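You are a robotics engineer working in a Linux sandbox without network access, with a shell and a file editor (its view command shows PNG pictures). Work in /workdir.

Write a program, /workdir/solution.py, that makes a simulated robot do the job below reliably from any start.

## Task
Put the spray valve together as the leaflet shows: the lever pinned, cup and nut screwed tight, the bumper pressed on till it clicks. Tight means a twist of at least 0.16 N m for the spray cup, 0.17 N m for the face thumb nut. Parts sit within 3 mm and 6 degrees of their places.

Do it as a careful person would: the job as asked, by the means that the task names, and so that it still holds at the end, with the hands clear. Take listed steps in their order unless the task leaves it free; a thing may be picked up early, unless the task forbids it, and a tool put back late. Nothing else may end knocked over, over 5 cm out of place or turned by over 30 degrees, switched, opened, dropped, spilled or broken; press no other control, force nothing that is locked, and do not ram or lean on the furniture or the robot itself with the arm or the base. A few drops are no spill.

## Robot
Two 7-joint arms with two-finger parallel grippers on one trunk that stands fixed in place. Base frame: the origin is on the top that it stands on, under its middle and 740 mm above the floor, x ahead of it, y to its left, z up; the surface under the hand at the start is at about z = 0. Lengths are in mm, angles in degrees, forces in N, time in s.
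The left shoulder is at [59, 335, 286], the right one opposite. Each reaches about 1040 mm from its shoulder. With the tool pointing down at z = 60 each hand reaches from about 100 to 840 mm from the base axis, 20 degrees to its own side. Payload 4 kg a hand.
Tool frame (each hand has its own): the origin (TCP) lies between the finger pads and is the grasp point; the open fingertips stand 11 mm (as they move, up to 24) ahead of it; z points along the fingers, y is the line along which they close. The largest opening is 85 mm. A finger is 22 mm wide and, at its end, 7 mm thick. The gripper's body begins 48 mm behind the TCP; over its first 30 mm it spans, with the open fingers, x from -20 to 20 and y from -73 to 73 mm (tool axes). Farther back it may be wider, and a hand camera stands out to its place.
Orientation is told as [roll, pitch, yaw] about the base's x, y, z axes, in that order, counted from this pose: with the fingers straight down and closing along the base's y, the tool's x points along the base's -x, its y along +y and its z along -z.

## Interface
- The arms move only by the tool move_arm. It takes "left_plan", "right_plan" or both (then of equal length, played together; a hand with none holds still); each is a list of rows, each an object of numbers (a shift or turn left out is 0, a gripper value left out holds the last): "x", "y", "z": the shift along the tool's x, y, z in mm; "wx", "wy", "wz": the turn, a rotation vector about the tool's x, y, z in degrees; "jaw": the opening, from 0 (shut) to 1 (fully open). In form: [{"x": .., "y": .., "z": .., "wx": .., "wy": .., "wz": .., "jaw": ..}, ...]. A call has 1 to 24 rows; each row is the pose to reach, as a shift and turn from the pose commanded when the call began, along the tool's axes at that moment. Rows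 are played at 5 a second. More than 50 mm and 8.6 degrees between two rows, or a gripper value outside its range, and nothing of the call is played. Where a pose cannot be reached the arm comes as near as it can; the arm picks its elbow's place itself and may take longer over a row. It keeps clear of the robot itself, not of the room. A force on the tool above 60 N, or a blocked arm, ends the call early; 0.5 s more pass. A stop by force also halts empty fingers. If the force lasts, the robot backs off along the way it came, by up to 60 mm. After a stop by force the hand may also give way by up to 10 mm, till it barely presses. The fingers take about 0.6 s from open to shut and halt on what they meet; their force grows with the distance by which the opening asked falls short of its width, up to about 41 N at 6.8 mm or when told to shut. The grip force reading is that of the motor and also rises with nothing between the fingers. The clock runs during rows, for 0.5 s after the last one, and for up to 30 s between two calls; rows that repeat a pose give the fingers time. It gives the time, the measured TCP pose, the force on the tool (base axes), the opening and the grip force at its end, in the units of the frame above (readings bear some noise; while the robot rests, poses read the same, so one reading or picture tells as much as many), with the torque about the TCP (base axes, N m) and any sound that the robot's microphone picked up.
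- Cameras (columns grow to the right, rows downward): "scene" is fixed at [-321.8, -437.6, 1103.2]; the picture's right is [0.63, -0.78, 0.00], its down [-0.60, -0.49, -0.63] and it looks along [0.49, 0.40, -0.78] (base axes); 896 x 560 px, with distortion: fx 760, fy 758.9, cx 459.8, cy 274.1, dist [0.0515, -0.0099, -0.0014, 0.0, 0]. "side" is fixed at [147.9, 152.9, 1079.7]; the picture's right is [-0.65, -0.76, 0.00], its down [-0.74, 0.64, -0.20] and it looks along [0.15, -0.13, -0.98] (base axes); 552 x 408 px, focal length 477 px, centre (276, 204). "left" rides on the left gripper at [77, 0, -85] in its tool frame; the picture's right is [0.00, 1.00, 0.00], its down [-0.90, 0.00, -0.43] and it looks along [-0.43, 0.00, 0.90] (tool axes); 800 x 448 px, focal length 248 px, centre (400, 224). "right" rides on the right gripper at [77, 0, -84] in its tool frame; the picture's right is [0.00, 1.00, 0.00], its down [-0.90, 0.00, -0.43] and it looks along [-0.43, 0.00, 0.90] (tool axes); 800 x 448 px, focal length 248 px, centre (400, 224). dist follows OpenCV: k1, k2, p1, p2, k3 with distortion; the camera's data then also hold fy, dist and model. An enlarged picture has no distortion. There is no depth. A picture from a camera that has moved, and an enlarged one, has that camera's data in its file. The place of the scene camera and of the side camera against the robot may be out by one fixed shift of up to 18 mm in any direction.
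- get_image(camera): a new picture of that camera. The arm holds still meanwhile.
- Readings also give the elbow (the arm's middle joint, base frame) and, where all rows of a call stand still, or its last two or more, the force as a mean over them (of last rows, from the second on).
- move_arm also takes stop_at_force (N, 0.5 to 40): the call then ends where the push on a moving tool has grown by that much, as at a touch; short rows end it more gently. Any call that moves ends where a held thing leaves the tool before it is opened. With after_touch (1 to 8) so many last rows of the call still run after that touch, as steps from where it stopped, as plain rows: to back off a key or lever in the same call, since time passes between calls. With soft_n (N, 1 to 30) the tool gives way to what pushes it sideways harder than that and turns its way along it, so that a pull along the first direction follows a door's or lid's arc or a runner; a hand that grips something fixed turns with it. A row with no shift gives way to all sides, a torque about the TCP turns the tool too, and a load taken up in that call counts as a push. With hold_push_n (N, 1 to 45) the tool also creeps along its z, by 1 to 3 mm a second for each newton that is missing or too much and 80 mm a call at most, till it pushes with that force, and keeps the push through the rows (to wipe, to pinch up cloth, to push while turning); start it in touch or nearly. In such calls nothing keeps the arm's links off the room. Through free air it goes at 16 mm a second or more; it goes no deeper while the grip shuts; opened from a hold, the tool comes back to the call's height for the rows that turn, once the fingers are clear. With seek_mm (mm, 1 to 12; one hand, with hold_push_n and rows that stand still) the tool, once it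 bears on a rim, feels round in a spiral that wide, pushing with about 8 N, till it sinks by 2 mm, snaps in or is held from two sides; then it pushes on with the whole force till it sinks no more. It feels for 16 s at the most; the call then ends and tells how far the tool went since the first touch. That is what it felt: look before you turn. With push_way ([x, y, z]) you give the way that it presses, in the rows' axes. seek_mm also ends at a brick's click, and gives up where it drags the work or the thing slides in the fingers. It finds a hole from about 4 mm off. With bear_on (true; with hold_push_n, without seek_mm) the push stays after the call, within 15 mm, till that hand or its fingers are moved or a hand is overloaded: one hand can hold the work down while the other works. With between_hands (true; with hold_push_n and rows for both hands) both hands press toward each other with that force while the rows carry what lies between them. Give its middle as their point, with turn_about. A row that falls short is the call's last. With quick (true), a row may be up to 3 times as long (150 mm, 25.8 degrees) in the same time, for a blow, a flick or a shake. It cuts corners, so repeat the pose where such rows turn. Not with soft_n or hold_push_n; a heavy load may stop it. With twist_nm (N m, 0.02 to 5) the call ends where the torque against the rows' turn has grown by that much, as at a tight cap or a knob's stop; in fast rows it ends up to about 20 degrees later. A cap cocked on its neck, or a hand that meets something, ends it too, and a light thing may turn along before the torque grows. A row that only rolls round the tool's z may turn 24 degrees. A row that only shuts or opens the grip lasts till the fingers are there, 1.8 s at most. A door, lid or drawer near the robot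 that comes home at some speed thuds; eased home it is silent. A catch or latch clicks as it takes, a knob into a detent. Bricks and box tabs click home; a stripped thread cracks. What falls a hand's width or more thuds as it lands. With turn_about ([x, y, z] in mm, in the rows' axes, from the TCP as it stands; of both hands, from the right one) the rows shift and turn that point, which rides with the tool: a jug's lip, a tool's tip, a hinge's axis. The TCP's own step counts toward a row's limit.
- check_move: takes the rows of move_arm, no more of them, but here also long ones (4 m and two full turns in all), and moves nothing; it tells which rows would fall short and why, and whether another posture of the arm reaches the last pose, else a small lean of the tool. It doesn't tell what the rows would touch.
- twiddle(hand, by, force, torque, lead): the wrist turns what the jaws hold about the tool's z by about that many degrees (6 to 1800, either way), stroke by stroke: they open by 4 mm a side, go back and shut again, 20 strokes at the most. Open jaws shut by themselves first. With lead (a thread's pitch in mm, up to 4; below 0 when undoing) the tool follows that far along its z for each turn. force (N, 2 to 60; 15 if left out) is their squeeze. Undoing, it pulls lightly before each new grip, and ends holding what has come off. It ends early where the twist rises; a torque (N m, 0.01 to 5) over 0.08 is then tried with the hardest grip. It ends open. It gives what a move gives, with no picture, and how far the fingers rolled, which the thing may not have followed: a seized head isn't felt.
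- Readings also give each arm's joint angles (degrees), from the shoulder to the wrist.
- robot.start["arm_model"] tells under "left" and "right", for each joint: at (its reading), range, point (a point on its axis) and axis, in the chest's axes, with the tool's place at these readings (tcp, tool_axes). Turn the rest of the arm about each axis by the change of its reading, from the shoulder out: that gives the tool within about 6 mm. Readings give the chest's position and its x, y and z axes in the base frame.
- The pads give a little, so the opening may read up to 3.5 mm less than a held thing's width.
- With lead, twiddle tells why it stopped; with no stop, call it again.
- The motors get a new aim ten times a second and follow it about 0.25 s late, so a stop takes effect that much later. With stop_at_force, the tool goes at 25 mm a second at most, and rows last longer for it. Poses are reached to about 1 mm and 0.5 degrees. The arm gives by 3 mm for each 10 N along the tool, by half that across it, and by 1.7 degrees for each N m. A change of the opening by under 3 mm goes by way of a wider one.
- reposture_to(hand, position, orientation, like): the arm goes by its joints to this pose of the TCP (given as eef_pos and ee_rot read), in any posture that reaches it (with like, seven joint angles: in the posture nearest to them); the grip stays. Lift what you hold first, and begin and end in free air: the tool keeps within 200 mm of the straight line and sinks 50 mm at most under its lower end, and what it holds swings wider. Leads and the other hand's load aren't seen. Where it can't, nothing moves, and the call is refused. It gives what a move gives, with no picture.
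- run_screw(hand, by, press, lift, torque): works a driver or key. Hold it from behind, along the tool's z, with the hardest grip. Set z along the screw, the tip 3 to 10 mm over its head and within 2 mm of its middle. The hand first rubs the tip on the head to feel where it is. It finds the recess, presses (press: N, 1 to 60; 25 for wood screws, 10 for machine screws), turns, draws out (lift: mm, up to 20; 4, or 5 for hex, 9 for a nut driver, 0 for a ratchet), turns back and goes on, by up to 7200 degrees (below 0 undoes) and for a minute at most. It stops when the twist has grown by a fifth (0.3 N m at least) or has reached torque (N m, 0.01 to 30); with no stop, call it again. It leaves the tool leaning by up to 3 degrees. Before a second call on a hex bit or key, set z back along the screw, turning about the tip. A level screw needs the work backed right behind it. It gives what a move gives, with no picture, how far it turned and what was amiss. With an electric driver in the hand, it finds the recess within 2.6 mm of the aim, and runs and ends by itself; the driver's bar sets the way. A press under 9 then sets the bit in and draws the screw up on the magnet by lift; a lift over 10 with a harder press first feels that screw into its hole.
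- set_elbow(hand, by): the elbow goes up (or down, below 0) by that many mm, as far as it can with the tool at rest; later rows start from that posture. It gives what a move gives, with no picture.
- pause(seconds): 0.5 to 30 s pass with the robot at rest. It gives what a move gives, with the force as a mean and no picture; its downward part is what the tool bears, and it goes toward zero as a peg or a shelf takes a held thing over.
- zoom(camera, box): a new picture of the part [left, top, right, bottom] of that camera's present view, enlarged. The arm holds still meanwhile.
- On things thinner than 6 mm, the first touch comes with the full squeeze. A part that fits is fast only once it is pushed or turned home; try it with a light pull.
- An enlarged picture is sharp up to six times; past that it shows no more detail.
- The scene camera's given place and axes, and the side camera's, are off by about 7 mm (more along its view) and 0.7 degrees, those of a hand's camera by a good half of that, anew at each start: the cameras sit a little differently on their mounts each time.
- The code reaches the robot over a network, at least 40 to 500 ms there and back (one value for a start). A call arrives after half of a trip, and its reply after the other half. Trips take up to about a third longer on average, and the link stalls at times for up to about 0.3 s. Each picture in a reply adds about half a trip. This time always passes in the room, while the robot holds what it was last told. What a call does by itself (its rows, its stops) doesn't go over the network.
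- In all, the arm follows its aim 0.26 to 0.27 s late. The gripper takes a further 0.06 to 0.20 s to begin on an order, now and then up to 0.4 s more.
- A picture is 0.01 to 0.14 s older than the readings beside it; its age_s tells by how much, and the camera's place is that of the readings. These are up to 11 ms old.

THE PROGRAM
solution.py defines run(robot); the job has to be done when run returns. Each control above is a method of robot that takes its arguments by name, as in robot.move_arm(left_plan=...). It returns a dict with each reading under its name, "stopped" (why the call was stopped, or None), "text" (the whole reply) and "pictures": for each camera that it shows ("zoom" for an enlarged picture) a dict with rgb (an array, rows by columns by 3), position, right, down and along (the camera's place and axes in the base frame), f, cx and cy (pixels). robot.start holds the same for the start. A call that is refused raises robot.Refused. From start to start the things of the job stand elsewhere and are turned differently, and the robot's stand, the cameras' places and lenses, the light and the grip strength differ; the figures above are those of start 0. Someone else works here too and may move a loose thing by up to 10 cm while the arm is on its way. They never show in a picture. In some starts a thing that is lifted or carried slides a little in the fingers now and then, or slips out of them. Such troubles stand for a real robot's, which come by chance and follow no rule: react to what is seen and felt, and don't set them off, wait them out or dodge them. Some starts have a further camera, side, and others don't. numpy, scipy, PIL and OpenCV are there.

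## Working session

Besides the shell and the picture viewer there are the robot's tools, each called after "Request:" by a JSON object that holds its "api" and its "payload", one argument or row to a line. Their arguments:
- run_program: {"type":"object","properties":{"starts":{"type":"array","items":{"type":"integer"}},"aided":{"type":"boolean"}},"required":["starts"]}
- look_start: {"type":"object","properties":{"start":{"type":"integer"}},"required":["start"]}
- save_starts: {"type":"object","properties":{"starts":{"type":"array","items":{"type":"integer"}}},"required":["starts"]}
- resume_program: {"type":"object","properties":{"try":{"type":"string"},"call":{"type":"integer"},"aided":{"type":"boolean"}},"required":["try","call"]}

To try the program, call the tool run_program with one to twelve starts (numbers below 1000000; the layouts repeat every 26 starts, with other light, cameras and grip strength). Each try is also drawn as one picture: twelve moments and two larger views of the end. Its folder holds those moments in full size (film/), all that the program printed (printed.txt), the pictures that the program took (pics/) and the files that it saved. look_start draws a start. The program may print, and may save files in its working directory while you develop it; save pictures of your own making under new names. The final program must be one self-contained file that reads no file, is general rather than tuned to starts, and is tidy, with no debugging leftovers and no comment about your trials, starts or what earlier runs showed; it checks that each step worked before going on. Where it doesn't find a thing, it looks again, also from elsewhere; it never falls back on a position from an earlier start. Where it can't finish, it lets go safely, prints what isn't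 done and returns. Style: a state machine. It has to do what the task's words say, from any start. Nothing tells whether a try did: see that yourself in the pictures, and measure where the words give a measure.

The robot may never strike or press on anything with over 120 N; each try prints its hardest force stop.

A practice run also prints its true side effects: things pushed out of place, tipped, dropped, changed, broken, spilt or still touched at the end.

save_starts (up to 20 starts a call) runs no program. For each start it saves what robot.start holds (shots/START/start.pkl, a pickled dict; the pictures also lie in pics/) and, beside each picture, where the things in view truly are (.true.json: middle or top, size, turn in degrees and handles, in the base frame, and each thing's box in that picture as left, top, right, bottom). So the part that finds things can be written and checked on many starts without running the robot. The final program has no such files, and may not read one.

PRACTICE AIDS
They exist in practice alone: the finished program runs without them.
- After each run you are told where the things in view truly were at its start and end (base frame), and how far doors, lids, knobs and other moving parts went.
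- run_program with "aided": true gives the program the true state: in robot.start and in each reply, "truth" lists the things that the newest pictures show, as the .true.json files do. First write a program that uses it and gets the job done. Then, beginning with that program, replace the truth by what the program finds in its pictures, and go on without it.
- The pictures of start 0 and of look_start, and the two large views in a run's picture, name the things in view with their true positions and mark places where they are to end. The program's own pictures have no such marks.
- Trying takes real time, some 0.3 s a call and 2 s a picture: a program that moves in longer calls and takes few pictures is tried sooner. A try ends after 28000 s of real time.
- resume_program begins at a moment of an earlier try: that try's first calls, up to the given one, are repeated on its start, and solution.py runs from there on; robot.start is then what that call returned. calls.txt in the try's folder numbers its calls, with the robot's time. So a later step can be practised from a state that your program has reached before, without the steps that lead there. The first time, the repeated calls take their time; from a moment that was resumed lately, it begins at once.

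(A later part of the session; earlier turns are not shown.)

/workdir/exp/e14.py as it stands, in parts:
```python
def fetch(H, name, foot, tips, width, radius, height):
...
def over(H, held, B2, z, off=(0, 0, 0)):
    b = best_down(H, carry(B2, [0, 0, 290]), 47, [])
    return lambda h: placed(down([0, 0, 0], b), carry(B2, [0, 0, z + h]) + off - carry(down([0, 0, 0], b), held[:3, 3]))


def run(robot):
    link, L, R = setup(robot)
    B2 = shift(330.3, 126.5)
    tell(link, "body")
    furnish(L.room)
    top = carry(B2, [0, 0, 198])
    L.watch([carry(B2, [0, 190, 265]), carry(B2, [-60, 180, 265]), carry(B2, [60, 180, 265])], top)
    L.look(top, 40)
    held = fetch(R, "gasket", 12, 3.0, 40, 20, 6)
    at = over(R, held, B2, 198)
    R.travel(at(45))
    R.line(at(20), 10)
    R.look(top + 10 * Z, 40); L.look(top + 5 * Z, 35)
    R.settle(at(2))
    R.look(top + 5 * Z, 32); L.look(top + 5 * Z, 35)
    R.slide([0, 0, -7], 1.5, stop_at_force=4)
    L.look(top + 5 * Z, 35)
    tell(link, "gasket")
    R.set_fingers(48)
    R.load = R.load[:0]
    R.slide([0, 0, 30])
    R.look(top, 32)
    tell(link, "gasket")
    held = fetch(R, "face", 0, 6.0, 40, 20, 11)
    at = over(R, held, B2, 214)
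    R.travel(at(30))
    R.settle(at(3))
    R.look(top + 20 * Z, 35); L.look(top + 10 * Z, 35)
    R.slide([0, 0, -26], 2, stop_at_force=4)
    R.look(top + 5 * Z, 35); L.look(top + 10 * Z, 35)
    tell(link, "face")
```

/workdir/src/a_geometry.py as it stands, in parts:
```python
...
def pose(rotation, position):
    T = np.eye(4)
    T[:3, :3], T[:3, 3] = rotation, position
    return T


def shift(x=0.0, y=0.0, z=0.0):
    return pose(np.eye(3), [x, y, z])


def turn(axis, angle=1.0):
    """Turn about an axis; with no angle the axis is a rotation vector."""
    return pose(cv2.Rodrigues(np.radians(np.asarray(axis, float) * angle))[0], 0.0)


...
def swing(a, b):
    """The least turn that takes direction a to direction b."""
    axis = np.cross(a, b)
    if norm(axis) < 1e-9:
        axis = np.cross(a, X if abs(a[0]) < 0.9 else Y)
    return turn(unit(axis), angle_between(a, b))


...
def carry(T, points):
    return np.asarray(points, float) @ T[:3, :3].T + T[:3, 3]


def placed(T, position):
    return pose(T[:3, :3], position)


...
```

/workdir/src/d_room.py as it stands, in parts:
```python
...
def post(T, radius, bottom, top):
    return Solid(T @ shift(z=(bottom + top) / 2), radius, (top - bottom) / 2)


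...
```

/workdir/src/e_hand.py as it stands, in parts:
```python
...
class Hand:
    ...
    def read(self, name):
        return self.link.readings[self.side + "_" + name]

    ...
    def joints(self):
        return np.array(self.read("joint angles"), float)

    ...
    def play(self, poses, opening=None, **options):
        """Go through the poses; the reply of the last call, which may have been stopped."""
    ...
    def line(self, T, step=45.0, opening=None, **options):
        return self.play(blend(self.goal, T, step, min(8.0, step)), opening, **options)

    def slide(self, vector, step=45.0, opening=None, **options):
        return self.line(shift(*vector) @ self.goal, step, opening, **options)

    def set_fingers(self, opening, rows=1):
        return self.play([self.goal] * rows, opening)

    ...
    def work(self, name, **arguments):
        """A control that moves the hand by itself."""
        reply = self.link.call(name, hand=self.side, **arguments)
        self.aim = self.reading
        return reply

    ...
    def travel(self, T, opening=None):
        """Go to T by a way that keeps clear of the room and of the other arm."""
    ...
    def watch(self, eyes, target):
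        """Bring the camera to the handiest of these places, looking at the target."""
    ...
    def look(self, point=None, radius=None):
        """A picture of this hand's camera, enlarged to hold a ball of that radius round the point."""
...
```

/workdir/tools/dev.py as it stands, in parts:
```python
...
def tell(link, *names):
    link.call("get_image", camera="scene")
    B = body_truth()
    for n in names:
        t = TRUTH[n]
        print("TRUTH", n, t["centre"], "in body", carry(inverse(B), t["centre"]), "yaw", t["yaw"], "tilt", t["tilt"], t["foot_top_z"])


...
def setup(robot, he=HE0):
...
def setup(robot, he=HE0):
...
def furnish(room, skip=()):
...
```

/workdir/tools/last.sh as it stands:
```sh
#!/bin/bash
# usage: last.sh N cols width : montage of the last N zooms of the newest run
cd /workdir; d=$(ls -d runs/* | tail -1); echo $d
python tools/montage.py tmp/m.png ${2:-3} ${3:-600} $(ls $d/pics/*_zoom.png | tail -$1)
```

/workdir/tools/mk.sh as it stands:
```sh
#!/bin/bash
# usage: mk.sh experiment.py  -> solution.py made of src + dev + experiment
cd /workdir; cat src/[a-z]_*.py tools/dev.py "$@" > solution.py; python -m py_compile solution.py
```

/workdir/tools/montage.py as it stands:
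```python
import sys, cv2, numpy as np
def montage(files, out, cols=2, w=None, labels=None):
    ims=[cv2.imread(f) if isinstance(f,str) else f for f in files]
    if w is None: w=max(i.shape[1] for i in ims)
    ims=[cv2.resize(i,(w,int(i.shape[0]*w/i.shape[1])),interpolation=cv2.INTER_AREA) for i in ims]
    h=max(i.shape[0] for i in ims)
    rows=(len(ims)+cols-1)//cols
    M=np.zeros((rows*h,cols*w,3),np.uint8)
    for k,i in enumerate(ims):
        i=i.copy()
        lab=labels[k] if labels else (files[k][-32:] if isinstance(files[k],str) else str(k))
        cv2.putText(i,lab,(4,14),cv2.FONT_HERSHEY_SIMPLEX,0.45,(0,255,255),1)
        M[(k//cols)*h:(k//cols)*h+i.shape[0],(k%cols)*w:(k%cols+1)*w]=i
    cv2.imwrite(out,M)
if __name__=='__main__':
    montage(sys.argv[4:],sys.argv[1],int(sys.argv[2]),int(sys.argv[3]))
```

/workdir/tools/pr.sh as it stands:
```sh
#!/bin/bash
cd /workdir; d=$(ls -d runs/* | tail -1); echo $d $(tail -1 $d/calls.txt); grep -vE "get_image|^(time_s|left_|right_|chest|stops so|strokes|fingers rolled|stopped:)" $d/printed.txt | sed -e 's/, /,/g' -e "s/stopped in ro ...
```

View /workdir/tmp/m.png

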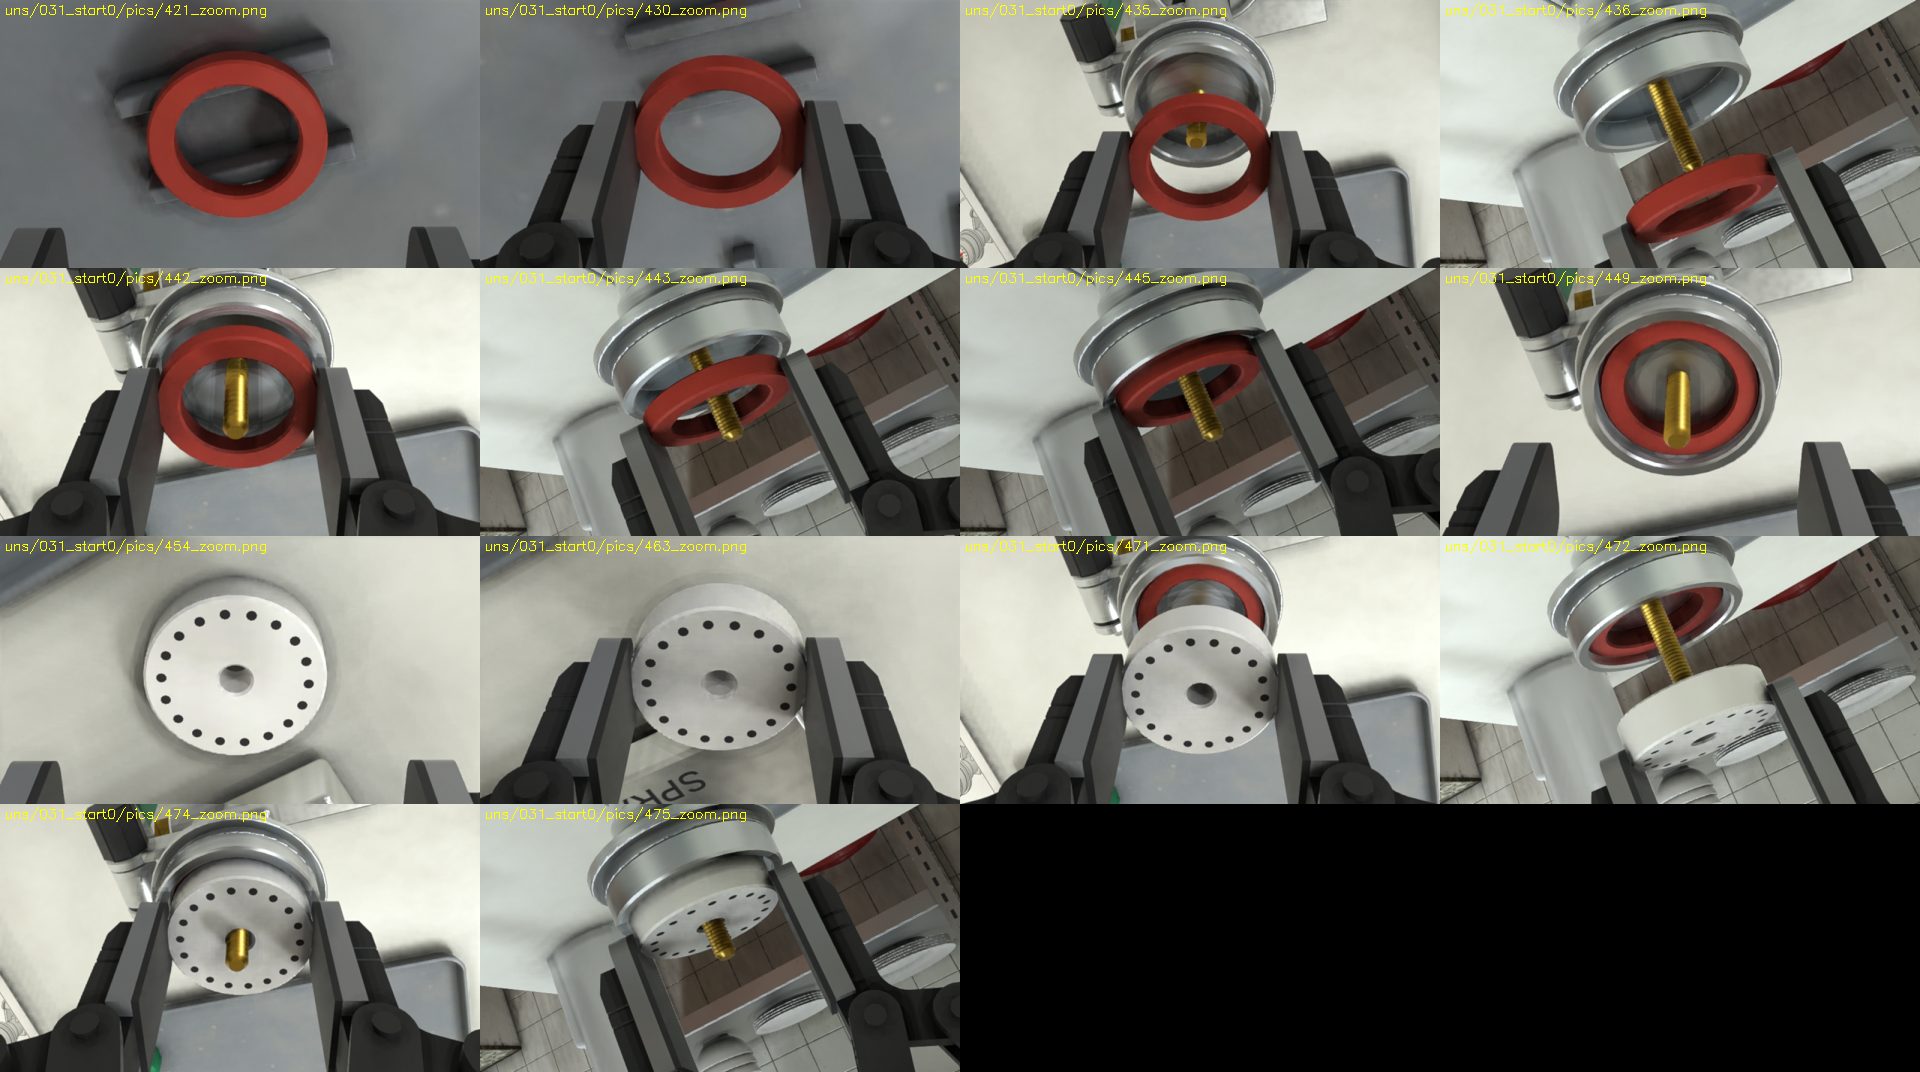

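```bash
cd /workdir && tools/pr.sh 70 200 | head -42
```

```text
runs/031_start0 415 546.0 s get_image
TRUTH body [330.0,127.0,90.0] in body [ 0.  0. 90.] yaw 0.0 tilt 0 [0.0,180.0]
#2 rp l  p=[330.9,126.5,296.5] r=[0.3,0.0,120.5] F=[-0.4,0.0,0.3] M=[0.04,0.02,0.02] w=75.1 g=0 q=[35,5,-1,102,0,71,23] t=486 (2.1s)
#3 rp l  p=[342.0,203.4,256.4] r=[29.2,-39.5,-136.5] F=[0.4,0.1,0.0] M=[0.0,-0.01,0.01] w=75.1 g=0 q=[-17,14,1,122,-45,73,-10] t=490 (2.8s)
#4 mv l1  p=[342.1,203.7,257.5] r=[29.2,-39.4,-136.5] F=[0.2,-0.2,0.8] M=[-0.02,-0.01,0.01] w=85.2 g=0 q=[-17,14,1,122,-44,73,-10] t=491 (0.7s)
#5 zoom left
#6 rp r  p=[378.9,-190.4,82.8] r=[0.0,-0.1,75.1] F=[-0.1,-0.1,-0.2] M=[-0.01,-0.02,0.04] w=85.4 g=0 q=[46,28,30,123,-25,34,-101] t=495 (3.7s)
#7 mv r1  p=[378.9,-190.4,82.8] r=[0.0,-0.1,75.1] F=[-0.1,-0.2,-0.5] M=[-0.01,-0.02,0.0] w=56.5 g=0 q=[46,28,30,123,-25,34,-101] t=496 (0.9s)
#8 zoom right
#9 mv r3 {'stop_at_force': 5} p=[378.3,-190.0,43.1] r=[0.0,0.0,75.1] F=[-0.6,0.8,-0.3] M=[0.0,0.04,-0.02] w=56.5 g=0 q=[41,33,25,125,-31,26,-97] t=498 (1.6s)
#10 mv r1  p=[378.1,-189.6,37.7] r=[0.0,-0.1,75.1] F=[-0.3,0.0,-0.1] M=[-0.01,0.01,0.01] w=56.5 g=0 q=[41,34,24,125,-32,25,-96] t=499 (0.7s)
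#11 mv r1  p=[378.8,-190.4,37.6] r=[0.0,-0.1,75.1] F=[-0.2,0.1,-0.7] M=[-0.02,0.01,0.01] w=56.5 g=0 q=[41,34,24,125,-32,25,-96] t=500 (0.7s)
#12 mv r1  p=[379.7,-189.8,37.4] r=[0.0,-0.1,75.1] F=[0.4,0.1,0.3] M=[-0.03,-0.01,-0.01] w=56.5 g=0 q=[41,34,24,125,-32,26,-96] t=500 (0.7s)
#13 mv r1  p=[378.9,-188.9,37.4] r=[0.0,-0.1,75.1] F=[-0.5,-0.5,-0.2] M=[0.02,0.04,0.0] w=56.5 g=0 q=[41,34,24,125,-32,26,-96] t=501 (0.8s)
#14 mv r1  p=[379.4,-189.8,37.3] r=[0.0,-0.1,75.1] F=[-0.3,-0.1,0.5] M=[0.06,0.01,-0.02] w=56.5 g=0 q=[41,34,24,125,-32,26,-96] t=502 (0.7s)
#15 mv r1  p=[379.3,-189.8,37.2] r=[0.0,-0.1,75.1] F=[0.0,-0.4,0.0] M=[0.02,0.04,0.0] w=38.5 g=41 q=[41,34,24,125,-32,26,-96] t=504 (1.8s)
#16 mv r3  p=[380.2,-190.1,68.7] r=[0.0,-0.1,75.1] F=[0.2,0.2,-0.7] M=[0.01,0.04,-0.01] w=38.5 g=41 q=[44,30,28,124,-27,31,-99] t=505 (1.6s)
#17 zoom right
#18 rp r  p=[380.5,-190.3,118.4] r=[0.0,-0.1,75.1] F=[-0.3,-0.2,0.5] M=[-0.01,-0.01,0.0] w=38.5 g=41 q=[49,24,34,121,-21,40,-105] t=507 (2.2s)
#19 rp r  p=[328.7,127.1,268.6] r=[0.2,-0.1,75.3] F=[-1.3,0.4,0.3] M=[-0.01,-0.01,0.02] w=38.5 g=40 q=[73,32,25,70,-13,79,-153] t=510 (4.2s)
#20 mv r3  p=[329.0,126.4,243.3] r=[0.2,-0.1,75.3] F=[0.1,-0.5,0.0] M=[-0.01,-0.04,-0.02] w=38.5 g=41 q=[73,33,24,74,-14,75,-153] t=511 (1.6s)
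#21 zoom right
#22 zoom left
#23 mv r2  p=[328.8,125.3,225.7] r=[0.2,-0.1,75.3] F=[0.4,1.4,-0.4] M=[0.03,0.02,0.01] w=38.5 g=41 q=[73,34,24,76,-14,72,-152] t=512 (1.3s)
#24 mv r1  p=[329.7,126.2,225.8] r=[0.2,-0.1,75.3] F=[-0.8,-0.4,0.0] M=[0.01,0.01,0.01] w=38.5 g=41 q=[73,34,24,76,-14,72,-152] t=513 (1.0s)
#25 mv r1  p=[329.7,126.2,225.4] r=[0.2,-0.2,75.3] F=[0.5,-0.1,-0.5] M=[-0.01,0.0,0.02] w=38.5 g=40 q=[73,34,24,76,-14,72,-152] t=514 (1.0s)
#26 mv r1  p=[328.9,127.1,224.7] r=[0.2,-0.1,75.3] F=[-0.3,-0.5,0.1] M=[-0.02,-0.02,-0.01] w=38.5 g=41 q=[73,34,24,76,-14,72,-152] t=514 (1.2s)
#27 mv r1  p=[329.9,126.1,224.3] r=[0.2,-0.1,75.3] F=[0.3,0.2,0.0] M=[-0.02,0.0,0.0] w=38.5 g=41 q=[73,34,24,76,-14,72,-152] t=515 (1.1s)
#28 zoom right
#29 zoom left
#30 mv r5 {'stop_at_force': 4} p=[329.9,126.0,218.5] r=[0.2,-0.1,75.3] F=[0.3,0.1,0.5] M=[0.03,-0.04,0.01] w=38.5 g=41 q=[73,34,24,76,-14,71,-152] t=517 (1.9s)
#31 zoom left
TRUTH gasket [330.0,126.0,197.0] in body [  0.  -1. 197.] yaw -90.0 tilt 0 [194.0,200.0]
#33 mv r1  p=[329.9,126.0,218.4] r=[0.2,-0.1,74.8] F=[0.1,0.1,-0.1] M=[-0.01,-0.02,0.03] w=48.8 g=0 q=[73,34,24,76,-14,71,-153] t=518 (2.1s)
#34 mv r1  p=[329.8,126.3,248.4] r=[0.1,-0.2,74.8] F=[0.2,-0.3,0.2] M=[0.0,-0.02,0.0] w=48.8 g=0 q=[73,33,25,73,-14,76,-153] t=519 (0.7s)
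#35 zoom right
TRUTH gasket [330.0,126.0,190.0] in body [  0.  -1. 190.] yaw -90.0 tilt 0 [187.0,193.0]
#37 rp r  p=[259.7,35.4,183.6] r=[0.0,-0.2,60.0] F=[-0.2,-0.1,-0.2] M=[-0.03,-0.01,-0.01] w=48.8 g=0 q=[84,24,32,104,-15,56,-165] t=522 (2.3s)
#38 rp r  p=[260.3,35.1,73.0] r=[0.3,0.0,60.0] F=[0.0,0.0,-0.6] M=[0.0,-0.01,0.02] w=48.8 g=0 q=[79,35,26,111,-24,39,-157] t=524 (1.1s)
#39 mv r1  p=[260.5,35.0,73.5] r=[0.1,0.1,60.0] F=[0.0,0.0,-0.6] M=[0.01,0.02,-0.02] w=56.9 g=0 q=[79,35,26,111,-24,39,-158] t=525 (0.8s)
#40 zoom right
#41 mv r3 {'stop_at_force': 5} p=[260.1,36.0,34.0] r=[0.1,0.1,60.0] F=[0.5,1.0,0.7] M=[0.0,0.01,-0.01] w=56.9 g=0 q=[77,39,23,112,-27,33,-155] t=527 (1.8s)
```

```bash
cd /workdir && python - <<'EOF'
s=open('exp/e14.py').read()
head=s[:s.index("def run(robot)")]
open('exp/common14.py','w').write(head)
open('exp/e15.py','w').write(head+'''
def run(robot):
    link, L, R = setup(robot)
    B2 = shift(330.3, 126.5)
    tell(link, "body")
    furnish(L.room, ["face", "gasket", "cup"])
    L.room.things["cup"] = [post(B2, 27, 168, 204), post(B2, 4, 204, 214)]
    top = carry(B2, [0, 0, 205])
    R.set_fingers(50)
    R.slide([0, 0, 40])
    R.look(top, 35)
    held = fetch(R, "nut", 4, 6.0, 25, 12.5, 16)
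    at = over(R, held, B2, 214)
    R.travel(at(30))
    R.line(at(3), 10)
    L.look(top + 15 * Z, 30)
    R.look(top + 15 * Z, 30)
    L.play([L.goal @ shift(z=-45)])
    R.play([R.goal] * 3, hold_push_n=6, seek_mm=3)
    tell(link, "nut")
    L.look(top + 10 * Z, 30)
    for k in range(4):
        n = int((160 - R.joints[6]) / 22)
        r = R.play([R.goal @ turn(Z, 22 * k) for k in range(1, n + 1)], hold_push_n=5, twist_nm=0.12)
        tell(link, "nut")
        if r["stopped"]: break
        R.set_fingers(34)
        R.play([R.goal @ turn(Z, -22 * k) for k in range(1, n + 1)])
        R.set_fingers(0)
    R.play([R.goal @ turn(Z, 2 * k) for k in range(1, 24)], twist_nm=0.2)
    tell(link, "nut", "body")
    L.look(top + 10 * Z, 30)
    R.set_fingers(40)
    R.slide([0, 0, 45])
    R.look(top + 10 * Z, 35)
''')
EOF
tools/mk.sh exp/e15.py
```

```text
(no output)
```

Request:
{"api": "resume_program", "payload": {
  "try": "031_start0",
  "call": 415,
  "aided": true
}}

```text
start 0: the program ran to its end; ended at 581 s after 32 calls; force stops 0; side effects: none; picture: runs/032_start0/film.png
truly, at the start (base frame, mm): spray valve body middle [421.0, 144.0, 90.0], turned 163.0 degrees; hold-open ring middle [414.0, 519.0, 15.0], turned -91.0 degrees; valve cartridge middle [291.0, 403.0, 19.0], turned -1.0 degrees; squeeze lever middle [358.0, -79.0, 20.0], turned -90.0 degrees; pivot pin middle [299.0, 510.0, 18.0], turned -91.0 degrees; mesh strainer middle [502.0, 287.0, 7.0], turned 71.0 degrees; flow restrictor middle [541.0, 225.0, 5.0], turned 80.0 degrees; face gasket middle [380.0, -190.0, 15.0], turned -90.0 degrees; spray face middle [261.0, 35.0, 6.0], turned -53.0 degrees; spray cup middle [274.0, -230.0, 27.0], turned -7.0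 degrees; face thumb nut middle [490.0, -33.0, 12.0], turned -107.0 degrees; rubber bumper middle [510.0, 381.0, 15.0], turned -46.0 degrees; spray valve leaflet middle [672.0, 149.0, 133.0], turned -90.0 degrees; grey parts tray middle [390.0, -135.0, 7.0], turned -90.0 degrees; grey parts tray middle [383.0, 459.0, 9.0], turned -91.0 degrees
truly, at the end (base frame, mm): spray valve body middle [330.0, 127.0, 90.0], turned -1.0 degrees; hold-open ring middle [328.0, 127.0, 22.0], turned -125.0 degrees; valve cartridge middle [352.0, 127.0, 130.0], turned 97.0 degrees; squeeze lever middle [376.0, 127.0, 104.0], turned -1.0 degrees; pivot pin middle [368.0, 120.0, 158.0], turned -1.0 degrees; face gasket middle [330.0, 127.0, 190.0], turned -92.0 degrees; spray face middle [330.0, 128.0, 198.0], turned -39.0 degrees; spray cup middle [330.0, 127.0, 191.0], turned 39.0 degrees; face thumb nut middle [330.0, 127.0, 217.0], turned -180.0 degrees; rubber bumper middle [510.0, 381.0, 15.0], turned -46.0 degrees; grey parts tray middle [390.0, -135.0, 7.0], turned -90.0 degrees; grey parts tray middle [383.0, 459.0, 9.0], turned -91.0 degrees; spray valve leaflet middle [672.0, 149.0, 133.0], turned -90.0 degrees
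0.1, 0.1, 90.1] F=[0.0, -0.4, -0.2] M=[0.02, 0.02, 0.04] w=24.3 g=41 q=[60, 31, 2, 69, -1, 79, -148] t=566 (1.9s)
#16 mv r3  p=[329.2, 126.8, 246.4] r=[0.1, 0.1, 90.1] F=[0.2, -0.5, 0.0] M=[0.03, -0.01, -0.01] w=24.3 g=41 q=[60, 32, 2, 72, -1, 74, -148] t=567 (1.6s)
#17 zoom left
#18 zoom right
#19 mv l1  p=[345.6, 236.1, 288.1] r=[29.2, -39.4, -136.4] F=[-0.3, 0.0, -0.6] M=[-0.01, 0.01, 0.01] w=85.3 g=0 q=[-21, 12, 3, 117, -41, 81, -11] t=568 (1.1s)
#20 mv r3 {'hold_push_n': 6, 'seek_mm': 3} p=[330.3, 126.3, 239.8] r=[-0.1, -0.6, 89.7] F=[1.3, 2.0, 0.3] M=[0.03, 0.01, -0.08] w=24.0 g=41 q=[60, 32, 2, 74, -1, 72, -148] t=574 (13.2s) STOP: stopped in row 3 (right hand): it sank and bears again, or is held from two sides
    TEXT: the right tool went since the first touch: [-0.1, -0.2, -0.1]
#21 get_image scene
TRUTH nut [330.0, 127.0, 218.0] in body [  0.   0. 218.] yaw -106.0 tilt 0 [210.0, 226.0]
#22 zoom left
#23 mv r14 {'hold_push_n': 5, 'twist_nm': 0.12} p=[324.8, 125.4, 234.2] r=[0.5, 2.5, 16.6] F=[-0.2, -0.5, 6.5] M=[-0.02, -0.19, -0.02] w=24.0 g=41 q=[93, 68, 106, 74, -72, 113, -175] t=577 (9.3s) STOP: stopped in row 4 (right hand): the torque grew by the amount asked
    TEXT: right hand out of reach, approached as far as the arm can: row 4 (row 4: joint 6, 7 at its end (1 is at the shoulder); short by 0.0 mm and 14.0 degrees)
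#24 get_image scene
TRUTH nut [330.0, 127.0, 217.0] in body [  0.   0. 217.] yaw -179.0 tilt 0 [209.0, 225.0]
#25 mv r23 {'twist_nm': 0.2} p=[324.7, 125.3, 234.2] r=[0.6, 2.5, 15.4] F=[0.9, 7.4, 7.3] M=[-0.08, -0.09, 0.05] w=24.0 g=40 q=[92, 70, 111, 75, -76, 117, -175] t=578 (2.7s)
    TEXT: right hand out of reach, approached as far as the arm can: row 3 (row 3: joint 6, 7 at its end (1 is at the shoulder); short by 3.0 mm and 4.0 degrees)
#26 get_image scene
TRUTH nut [330.0, 127.0, 217.0] in body [  0.   0. 217.] yaw -180.0 tilt 0 [209.0, 225.0]
TRUTH body [330.0, 127.0, 90.0] in body [ 0.  0. 90.] yaw -1.0 tilt 0 [0.0, 180.0]
#27 zoom left
#28 mv r1  p=[324.8, 125.5, 234.4] r=[0.5, 2.5, 15.3] F=[-0.8, -0.3, -0.2] M=[-0.01, 0.0, 0.02] w=39.8 g=0 q=[92, 70, 111, 74, -75, 117, -175] t=580 (2.4s)
#29 mv r1  p=[324.7, 125.5, 234.2] r=[0.5, 2.5, 15.4] F=[0.6, 0.0, -0.2] M=[0.02, -0.01, -0.01] w=39.8 g=0 q=[92, 70, 111, 74, -75, 117, -175] t=580 (0.7s)
    TEXT: right hand out of reach, approached as far as the arm can: row 1 (row 1: joint 6, 7 at its end (1 is at the shoulder); short by 39.0 mm and 1.0 degrees)
#30 zoom right
```

```bash
cd /workdir && tools/pr.sh 70 250; tools/last.sh 8 4 480
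```

```text
runs/032_start0 447 580.5 s zoom
TRUTH body [330.0,127.0,90.0] in body [ 0.  0. 90.] yaw 0.0 tilt 0 [0.0,180.0]
#2 mv r1  p=[328.0,126.4,221.9] r=[0.0,0.2,75.0] F=[0.6,-0.3,-0.5] M=[-0.03,0.02,0.01] w=50.4 g=0 q=[73,34,23,76,-13,72,-153] t=548 (1.5s)
#3 mv r1  p=[328.6,126.5,261.7] r=[0.0,0.1,75.0] F=[0.1,0.7,-0.6] M=[0.06,0.02,-0.04] w=50.4 g=0 q=[72,33,24,71,-13,78,-154] t=548 (0.7s)
#4 zoom right
#5 rp r  p=[329.4,126.5,331.3] r=[0.0,0.0,75.0] F=[-0.4,0.1,-0.2] M=[0.05,-0.02,0.01] w=50.4 g=0 q=[71,31,24,61,-12,89,-155] t=551 (2.0s)
#6 rp r  p=[489.1,-33.0,79.6] r=[0.1,0.1,90.1] F=[-0.1,0.1,-0.1] M=[0.0,-0.01,0.01] w=50.4 g=0 q=[35,42,1,88,-1,49,-123] t=554 (1.6s)
#7 mv r1  p=[489.8,-32.5,79.5] r=[0.1,0.1,90.1] F=[0.3,0.2,0.0] M=[-0.01,-0.02,-0.01] w=41.2 g=0 q=[35,42,1,88,-1,49,-123] t=555 (0.6s)
#8 zoom right
#9 mv r3 {'stop_at_force': 5} p=[488.2,-33.4,39.5] r=[0.1,0.1,90.1] F=[1.0,0.2,-0.8] M=[-0.01,0.0,-0.02] w=41.2 g=0 q=[35,46,1,90,-1,43,-123] t=557 (1.5s)
#10 mv r1  p=[488.9,-33.2,34.1] r=[0.1,0.1,90.1] F=[-0.8,0.0,0.0] M=[0.01,0.04,-0.02] w=41.2 g=0 q=[35,46,1,90,-1,43,-122] t=558 (0.6s)
#11 mv r1  p=[488.9,-33.1,34.2] r=[0.1,0.1,90.1] F=[0.0,0.4,0.5] M=[0.0,0.01,-0.03] w=24.3 g=41 q=[35,46,1,90,-1,43,-122] t=559 (1.6s)
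#12 mv r3  p=[489.5,-32.9,64.2] r=[0.1,0.1,90.1] F=[0.5,-0.1,-0.8] M=[-0.03,0.0,0.01] w=24.3 g=41 q=[35,44,2,88,-2,47,-122] t=560 (1.5s)
#13 zoom right
#14 rp r  p=[329.2,125.9,344.4] r=[0.1,0.1,90.1] F=[0.5,1.4,-0.2] M=[-0.02,0.05,0.01] w=24.3 g=41 q=[60,30,2,57,-1,91,-148] t=564 (5.2s)
#15 rp r  p=[329.5,125.8,273.4] r=[0.1,0.1,90.1] F=[0.0,-0.4,-0.2] M=[0.02,0.02,0.04] w=24.3 g=41 q=[60,31,2,69,-1,79,-148] t=566 (1.9s)
#16 mv r3  p=[329.2,126.8,246.4] r=[0.1,0.1,90.1] F=[0.2,-0.5,0.0] M=[0.03,-0.01,-0.01] w=24.3 g=41 q=[60,32,2,72,-1,74,-148] t=567 (1.6s)
#17 zoom left
#18 zoom right
#19 mv l1  p=[345.6,236.1,288.1] r=[29.2,-39.4,-136.4] F=[-0.3,0.0,-0.6] M=[-0.01,0.01,0.01] w=85.3 g=0 q=[-21,12,3,117,-41,81,-11] t=568 (1.1s)
#20 mv r3 {'hold_push_n': 6,'seek_mm': 3} p=[330.3,126.3,239.8] r=[-0.1,-0.6,89.7] F=[1.3,2.0,0.3] M=[0.03,0.01,-0.08] w=24.0 g=41 q=[60,32,2,74,-1,72,-148] t=574 (13.2s) STOP: stopped in row 3 (right hand): it sank and bears again,or is held from tw
    TEXT: the right tool went since the first touch: [-0.1,-0.2,-0.1]
TRUTH nut [330.0,127.0,218.0] in body [  0.   0. 218.] yaw -106.0 tilt 0 [210.0,226.0]
#22 zoom left
#23 mv r14 {'hold_push_n': 5,'twist_nm': 0.12} p=[324.8,125.4,234.2] r=[0.5,2.5,16.6] F=[-0.2,-0.5,6.5] M=[-0.02,-0.19,-0.02] w=24.0 g=41 q=[93,68,106,74,-72,113,-175] t=577 (9.3s) STOP: stopped in row 4 (right hand): the torque grew by the amount as
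    TEXT: right hand out of reach,approached as far as the arm can: row 4 (row 4: joint 6,7 at its end (1 is at the shoulder); short by 0.0 mm and 14.0 degrees)
TRUTH nut [330.0,127.0,217.0] in body [  0.   0. 217.] yaw -179.0 tilt 0 [209.0,225.0]
#25 mv r23 {'twist_nm': 0.2} p=[324.7,125.3,234.2] r=[0.6,2.5,15.4] F=[0.9,7.4,7.3] M=[-0.08,-0.09,0.05] w=24.0 g=40 q=[92,70,111,75,-76,117,-175] t=578 (2.7s)
    TEXT: right hand out of reach,approached as far as the arm can: row 3 (row 3: joint 6,7 at its end (1 is at the shoulder); short by 3.0 mm and 4.0 degrees)
TRUTH nut [330.0,127.0,217.0] in body [  0.   0. 217.] yaw -180.0 tilt 0 [209.0,225.0]
TRUTH body [330.0,127.0,90.0] in body [ 0.  0. 90.] yaw -1.0 tilt 0 [0.0,180.0]
#27 zoom left
#28 mv r1  p=[324.8,125.5,234.4] r=[0.5,2.5,15.3] F=[-0.8,-0.3,-0.2] M=[-0.01,0.0,0.02] w=39.8 g=0 q=[92,70,111,74,-75,117,-175] t=580 (2.4s)
#29 mv r1  p=[324.7,125.5,234.2] r=[0.5,2.5,15.4] F=[0.6,0.0,-0.2] M=[0.02,-0.01,-0.01] w=39.8 g=0 q=[92,70,111,74,-75,117,-175] t=580 (0.7s)
    TEXT: right hand out of reach,approached as far as the arm can: row 1 (row 1: joint 6,7 at its end (1 is at the shoulder); short by 39.0 mm and 1.0 degrees)
#30 zoom right
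runs/032_start0
```

```bash
cd /workdir && tail -14 runs/032_start0/calls.txt | tr '\n' ';'; cat > exp/e16.py <<'EOF'

def run(robot):
    link, L, R = setup(robot)
    B2 = shift(330.3, 126.5)
    top = carry(B2, [0, 0, 205])
    sense = R.linkage.signs[6]
    for k in range(10):
        R.set_fingers(33)
        back = R.joints[6] * sense + 140
        n = int(np.ceil(back / 23))
        R.play([R.goal @ turn(Z, -back * k / n) for k in range(1, n + 1)])
        R.set_fingers(0)
        r = R.play([R.goal @ turn(Z, 22 * k) for k in range(1, 14)], hold_push_n=4, twist_nm=0.1)
        tell(link, "nut", "body")
        if r["stopped"]: break
    R.play([R.goal @ turn(Z, 2 * k) for k in range(1, 16)], twist_nm=0.15)
    tell(link, "nut", "body")
    L.look(top + 10 * Z, 30)
    R.set_fingers(40)
    R.slide([0, 0, 45])
    R.look(top + 10 * Z, 35)
EOF
tools/mk.sh exp/e16.py
```

```text
434 566.7 s zoom;435 566.8 s zoom;436 567.6 s move_arm;437 573.9 s move_arm;438 573.9 s get_image;439 574.0 s zoom;440 576.8 s move_arm;441 576.9 s get_image;442 578.1 s move_arm;443 578.2 s get_image;444 578.3 s zoom;445 579.7 s move_arm;446 580.5 s move_arm;447 580.5 s zoom;
```

Request:
{"api": "resume_program", "payload": {
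  "try": "032_start0",
  "call": 439,
  "aided": true
}}

```text
start 0: the program ran to its end; ended at 652 s after 33 calls; force stops 0; side effects: none; picture: runs/033_start0/film.png
truly, at the start (base frame, mm): spray valve body middle [421.0, 144.0, 90.0], turned 163.0 degrees; hold-open ring middle [414.0, 519.0, 15.0], turned -91.0 degrees; valve cartridge middle [291.0, 403.0, 19.0], turned -1.0 degrees; squeeze lever middle [358.0, -79.0, 20.0], turned -90.0 degrees; pivot pin middle [299.0, 510.0, 18.0], turned -91.0 degrees; mesh strainer middle [502.0, 287.0, 7.0], turned 71.0 degrees; flow restrictor middle [541.0, 225.0, 5.0], turned 80.0 degrees; face gasket middle [380.0, -190.0, 15.0], turned -90.0 degrees; spray face middle [261.0, 35.0, 6.0], turned -53.0 degrees; spray cup middle [274.0, -230.0, 27.0], turned -7.0 degrees; face thumb nut middle [490.0, -33.0, 12.0], turned -107.0 degrees; rubber bumper middle [510.0, 381.0, 15.0], turned -46.0 degrees; spray valve leaflet middle [672.0, 149.0, 133.0], turned -90.0 degrees; grey parts tray middle [390.0, -135.0, 7.0], turned -90.0 degrees; grey parts tray middle [383.0, 459.0, 9.0], turned -91.0 degrees
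truly, at the end (base frame, mm): spray valve body middle [330.0, 127.0, 90.0], turned 0.0 degrees; hold-open ring middle [329.0, 126.0, 22.0], turned -125.0 degrees; valve cartridge middle [353.0, 126.0, 130.0], turned -176.0 degrees; squeeze lever middle [377.0, 126.0, 104.0], turned 0.0 degrees; pivot pin middle [368.0, 120.0, 158.0], turned 0.0 degrees; face gasket middle [330.0, 127.0, 190.0], turned -55.0 degrees; spray face middle [330.0, 127.0, 198.0], turned 23.0 degrees; spray cup middle [330.0, 127.0, 191.0], turned 39.0 degrees; face thumb nut middle [330.0, 127.0, 214.0], turned 138.0 degrees; rubber bumper middle [510.0, 381.0, 15.0], turned -46.0 degrees; grey parts tray middle [383.0, 459.0, 9.0], turned -91.0 degrees; grey parts tray middle [390.0, -135.0, 7.0], turned -90.0 degrees; spray valve leaflet middle [672.0, 149.0, 133.0], turned -90.0 degrees
0.  0. 90.] yaw 0.0 tilt 0 [0.0, 180.0]
#16 mv r1  p=[330.3, 126.0, 229.3] r=[-0.4, -0.4, 96.1] F=[0.6, -1.3, 0.4] M=[0.02, -0.02, 0.03] w=33.4 g=0 q=[55, 33, -6, 75, 3, 70, -145] t=622 (2.0s)
#17 mv r13  p=[330.7, 125.6, 229.8] r=[0.3, -0.3, 22.2] F=[-0.3, -1.0, -0.5] M=[-0.01, 0.02, -0.01] w=33.4 g=0 q=[26, 56, -81, 73, 55, 91, 104] t=627 (4.6s)
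#18 mv r1  p=[330.2, 126.3, 229.7] r=[0.5, -0.3, 22.3] F=[0.4, 3.1, 0.2] M=[0.02, 0.03, 0.01] w=24.7 g=41 q=[26, 56, -81, 73, 55, 91, 104] t=628 (1.4s)
#19 mv r13 {'hold_push_n': 4, 'twist_nm': 0.1} p=[330.1, 126.3, 228.8] r=[-0.6, -0.5, 96.2] F=[1.2, 2.7, 2.6] M=[-0.03, -0.01, 0.02] w=24.7 g=41 q=[54, 33, -8, 75, 5, 70, -147] t=636 (21.7s)
#20 get_image scene
TRUTH nut [330.0, 127.0, 214.0] in body [  0.   0. 214.] yaw -172.0 tilt 0 [206.0, 222.0]
TRUTH body [330.0, 127.0, 90.0] in body [ 0.  0. 90.] yaw 0.0 tilt 0 [0.0, 180.0]
#21 mv r1  p=[330.1, 126.4, 228.8] r=[-0.5, -0.4, 96.1] F=[0.0, -0.3, 0.6] M=[-0.01, -0.01, -0.02] w=33.7 g=0 q=[54, 33, -8, 75, 5, 70, -147] t=638 (2.6s)
#22 mv r13  p=[330.9, 124.8, 226.5] r=[0.5, -0.4, 23.5] F=[-0.3, 0.1, 2.8] M=[0.0, -0.02, 0.04] w=33.7 g=0 q=[25, 55, -80, 74, 54, 90, 105] t=643 (10.2s)
#23 mv r1  p=[329.9, 126.3, 227.8] r=[0.3, -0.5, 23.5] F=[-1.2, 1.3, 5.2] M=[-0.06, 0.01, -0.06] w=24.2 g=41 q=[26, 55, -80, 74, 55, 90, 105] t=644 (2.7s)
#24 mv r13 {'hold_push_n': 4, 'twist_nm': 0.1} p=[329.9, 126.5, 227.8] r=[0.2, -0.3, 3.8] F=[-0.7, 1.1, 1.0] M=[-0.02, 0.02, 0.0] w=24.2 g=41 q=[27, 53, -75, 73, 51, 88, 88] t=646 (3.2s) STOP: stopped in row 2 (right hand): the torque grew by the amount asked
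#25 get_image scene
TRUTH nut [330.0, 127.0, 214.0] in body [  0.   0. 214.] yaw 168.0 tilt 0 [206.0, 222.0]
TRUTH body [330.0, 127.0, 90.0] in body [ 0.  0. 90.] yaw 0.0 tilt 0 [0.0, 180.0]
#26 mv r15 {'twist_nm': 0.15} p=[329.9, 126.7, 227.7] r=[0.2, -0.1, -26.2] F=[-0.3, 1.9, 0.1] M=[-0.01, -0.02, 0.08] w=24.2 g=41 q=[28, 50, -69, 73, 46, 85, 61] t=650 (10.3s)
#27 get_image scene
TRUTH nut [330.0, 127.0, 214.0] in body [  0.   0. 214.] yaw 138.0 tilt 0 [206.0, 222.0]
TRUTH body [330.0, 127.0, 90.0] in body [ 0.  0. 90.] yaw 0.0 tilt 0 [0.0, 180.0]
#28 zoom left
#29 mv r1  p=[330.6, 125.8, 227.6] r=[0.2, -0.1, -26.2] F=[0.1, 0.7, 0.6] M=[-0.03, -0.01, -0.01] w=40.0 g=0 q=[28, 50, -69, 73, 46, 85, 61] t=652 (2.5s)
#30 mv r1  p=[329.9, 127.3, 272.4] r=[0.7, -0.1, -26.3] F=[-0.6, 0.9, 0.0] M=[0.0, -0.02, 0.0] w=40.0 g=0 q=[28, 47, -70, 68, 44, 90, 63] t=652 (0.9s)
#31 zoom right
```

```bash
cd /workdir && tools/pr.sh 70 210 | grep -v "TRUTH body"; tools/last.sh 2 2 600
```

```text
runs/033_start0 472 652.4 s zoom
#1 mv r1  p=[330.4,126.2,239.6] r=[-0.1,-0.6,89.7] F=[-0.2,0.1,-0.4] M=[-0.03,-0.01,-0.04] w=33.0 g=0 q=[60,32,2,74,-1,72,-148] t=575 (1.5s)
#2 mv r13  p=[330.3,126.1,239.1] r=[0.5,0.0,18.2] F=[0.0,0.8,-0.1] M=[0.04,0.01,-0.04] w=33.0 g=0 q=[26,55,-81,72,55,92,101] t=580 (4.4s)
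#3 mv r1  p=[330.1,126.4,239.1] r=[0.1,-0.2,18.2] F=[-0.8,1.1,-0.1] M=[0.02,0.01,0.01] w=24.8 g=41 q=[26,55,-81,72,55,92,101] t=581 (1.7s)
#4 mv r13 {'hold_push_n': 4,'twist_nm': 0.1} p=[330.2,126.1,238.1] r=[-0.4,-0.5,92.1] F=[0.5,-1.8,3.5] M=[-0.01,0.02,0.06] w=24.8 g=41 q=[54,33,-8,74,4,72,-150] t=589 (19.0s)
TRUTH nut [330.0,127.0,217.0] in body [  0.   0. 217.] yaw -33.0 tilt 0 [209.0,225.0]
#6 mv r1  p=[329.9,126.2,235.5] r=[-0.4,-0.5,92.1] F=[-0.4,0.1,0.3] M=[0.01,0.0,-0.01] w=32.7 g=0 q=[54,33,-8,74,4,71,-150] t=591 (1.4s)
#7 mv r13  p=[330.7,125.2,236.0] r=[0.5,-0.2,23.0] F=[-0.7,0.4,0.3] M=[0.03,-0.01,0.04] w=32.7 g=0 q=[26,55,-80,73,54,91,105] t=596 (4.0s)
#8 mv r1  p=[329.9,126.3,236.0] r=[0.7,-0.3,23.0] F=[0.5,1.9,0.9] M=[0.04,0.0,0.02] w=24.8 g=41 q=[26,55,-80,73,54,91,105] t=597 (1.8s)
#9 mv r13 {'hold_push_n': 4,'twist_nm': 0.1} p=[330.1,126.1,235.3] r=[-0.4,-0.7,97.0] F=[1.0,1.8,3.1] M=[0.02,-0.12,0.01] w=24.8 g=41 q=[54,33,-7,74,4,71,-145] t=605 (20.8s)
TRUTH nut [330.0,127.0,216.0] in body [  0.   0. 216.] yaw 42.0 tilt 0 [208.0,224.0]
#11 mv r1  p=[330.4,125.5,232.4] r=[0.0,-0.4,97.0] F=[0.4,0.9,-0.1] M=[-0.01,0.0,0.0] w=33.0 g=0 q=[54,33,-7,74,4,71,-145] t=606 (1.3s)
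#12 mv r13  p=[330.4,125.4,232.2] r=[0.6,-0.3,22.2] F=[-0.1,0.1,-0.8] M=[-0.01,-0.01,0.01] w=33.0 g=0 q=[26,54,-79,73,53,90,105] t=611 (4.5s)
#13 mv r1  p=[329.9,126.1,232.4] r=[0.7,-0.4,22.2] F=[0.2,3.5,0.8] M=[0.06,-0.02,0.01] w=24.6 g=41 q=[26,54,-79,73,53,90,105] t=612 (1.8s)
#14 mv r13 {'hold_push_n': 4,'twist_nm': 0.1} p=[330.5,126.1,231.5] r=[-0.4,-0.4,96.1] F=[-0.5,0.5,3.0] M=[-0.01,0.01,0.01] w=24.6 g=41 q=[55,33,-6,75,3,71,-145] t=620 (24.4s)
TRUTH nut [330.0,127.0,215.0] in body [  0.   0. 215.] yaw 113.0 tilt 0 [207.0,223.0]
#16 mv r1  p=[330.3,126.0,229.3] r=[-0.4,-0.4,96.1] F=[0.6,-1.3,0.4] M=[0.02,-0.02,0.03] w=33.4 g=0 q=[55,33,-6,75,3,70,-145] t=622 (2.0s)
#17 mv r13  p=[330.7,125.6,229.8] r=[0.3,-0.3,22.2] F=[-0.3,-1.0,-0.5] M=[-0.01,0.02,-0.01] w=33.4 g=0 q=[26,56,-81,73,55,91,104] t=627 (4.6s)
#18 mv r1  p=[330.2,126.3,229.7] r=[0.5,-0.3,22.3] F=[0.4,3.1,0.2] M=[0.02,0.03,0.01] w=24.7 g=41 q=[26,56,-81,73,55,91,104] t=628 (1.4s)
#19 mv r13 {'hold_push_n': 4,'twist_nm': 0.1} p=[330.1,126.3,228.8] r=[-0.6,-0.5,96.2] F=[1.2,2.7,2.6] M=[-0.03,-0.01,0.02] w=24.7 g=41 q=[54,33,-8,75,5,70,-147] t=636 (21.7s)
TRUTH nut [330.0,127.0,214.0] in body [  0.   0. 214.] yaw -172.0 tilt 0 [206.0,222.0]
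#21 mv r1  p=[330.1,126.4,228.8] r=[-0.5,-0.4,96.1] F=[0.0,-0.3,0.6] M=[-0.01,-0.01,-0.02] w=33.7 g=0 q=[54,33,-8,75,5,70,-147] t=638 (2.6s)
#22 mv r13  p=[330.9,124.8,226.5] r=[0.5,-0.4,23.5] F=[-0.3,0.1,2.8] M=[0.0,-0.02,0.04] w=33.7 g=0 q=[25,55,-80,74,54,90,105] t=643 (10.2s)
#23 mv r1  p=[329.9,126.3,227.8] r=[0.3,-0.5,23.5] F=[-1.2,1.3,5.2] M=[-0.06,0.01,-0.06] w=24.2 g=41 q=[26,55,-80,74,55,90,105] t=644 (2.7s)
#24 mv r13 {'hold_push_n': 4,'twist_nm': 0.1} p=[329.9,126.5,227.8] r=[0.2,-0.3,3.8] F=[-0.7,1.1,1.0] M=[-0.02,0.02,0.0] w=24.2 g=41 q=[27,53,-75,73,51,88,88] t=646 (3.2s) STOP: stopped in row 2 (right hand): t
TRUTH nut [330.0,127.0,214.0] in body [  0.   0. 214.] yaw 168.0 tilt 0 [206.0,222.0]
#26 mv r15 {'twist_nm': 0.15} p=[329.9,126.7,227.7] r=[0.2,-0.1,-26.2] F=[-0.3,1.9,0.1] M=[-0.01,-0.02,0.08] w=24.2 g=41 q=[28,50,-69,73,46,85,61] t=650 (10.3s)
TRUTH nut [330.0,127.0,214.0] in body [  0.   0. 214.] yaw 138.0 tilt 0 [206.0,222.0]
#28 zoom left
#29 mv r1  p=[330.6,125.8,227.6] r=[0.2,-0.1,-26.2] F=[0.1,0.7,0.6] M=[-0.03,-0.01,-0.01] w=40.0 g=0 q=[28,50,-69,73,46,85,61] t=652 (2.5s)
#30 mv r1  p=[329.9,127.3,272.4] r=[0.7,-0.1,-26.3] F=[-0.6,0.9,0.0] M=[0.0,-0.02,0.0] w=40.0 g=0 q=[28,47,-70,68,44,90,63] t=652 (0.9s)
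#31 zoom right
runs/033_start0
```

```bash
cd /workdir && cat exp/common14.py > exp/e17.py && cat >> exp/e17.py <<'EOF'

def run(robot):
    link, L, R = setup(robot)
    B2 = shift(330.3, 126.5)
    tell(link, "body")
    furnish(L.room, ["face", "gasket", "cup", "nut"])
    L.room.things["cup"] = [post(B2, 27, 168, 204), post(B2, 13, 204, 222)]
    top = carry(B2, [0, 0, 205])
    R.line(placed(swing(R.pose[:3, 2], -Z) @ R.pose, carry(B2, [0, 0, 234])), 15)
    r = R.work("twiddle", by=1080, lead=1.1, torque=0.25)
    tell(link, "nut", "face", "gasket", "cup", "body")
    L.look(top + 5 * Z, 30)
    R.slide([0, 0, 60])
    R.look(top + 5 * Z, 35)
    R.watch([carry(B2, [0, -220, 265]), carry(B2, [-60, -210, 265]), carry(B2, [60, -210, 265])], top)
    held = fetch(L, "bumper", 4, 8.0, 59, 29.5, 22)
    L.room.things["cup"] = [post(B2, 27, 168, 204), post(B2, 13, 204, 222)]
    at = over(L, held, B2, 198)
    L.travel(at(50))
    L.line(at(4), 10)
    L.look(top, 45); R.look(top - 5 * Z, 45)
    for k in range(4):
        L.slide([0, 0, -6], 1.5, stop_at_force=8)
        R.look(top - 10 * Z, 45)
        tell(link, "bumper")
EOF
tools/mk.sh exp/e17.py
```

```text
(no output)
```

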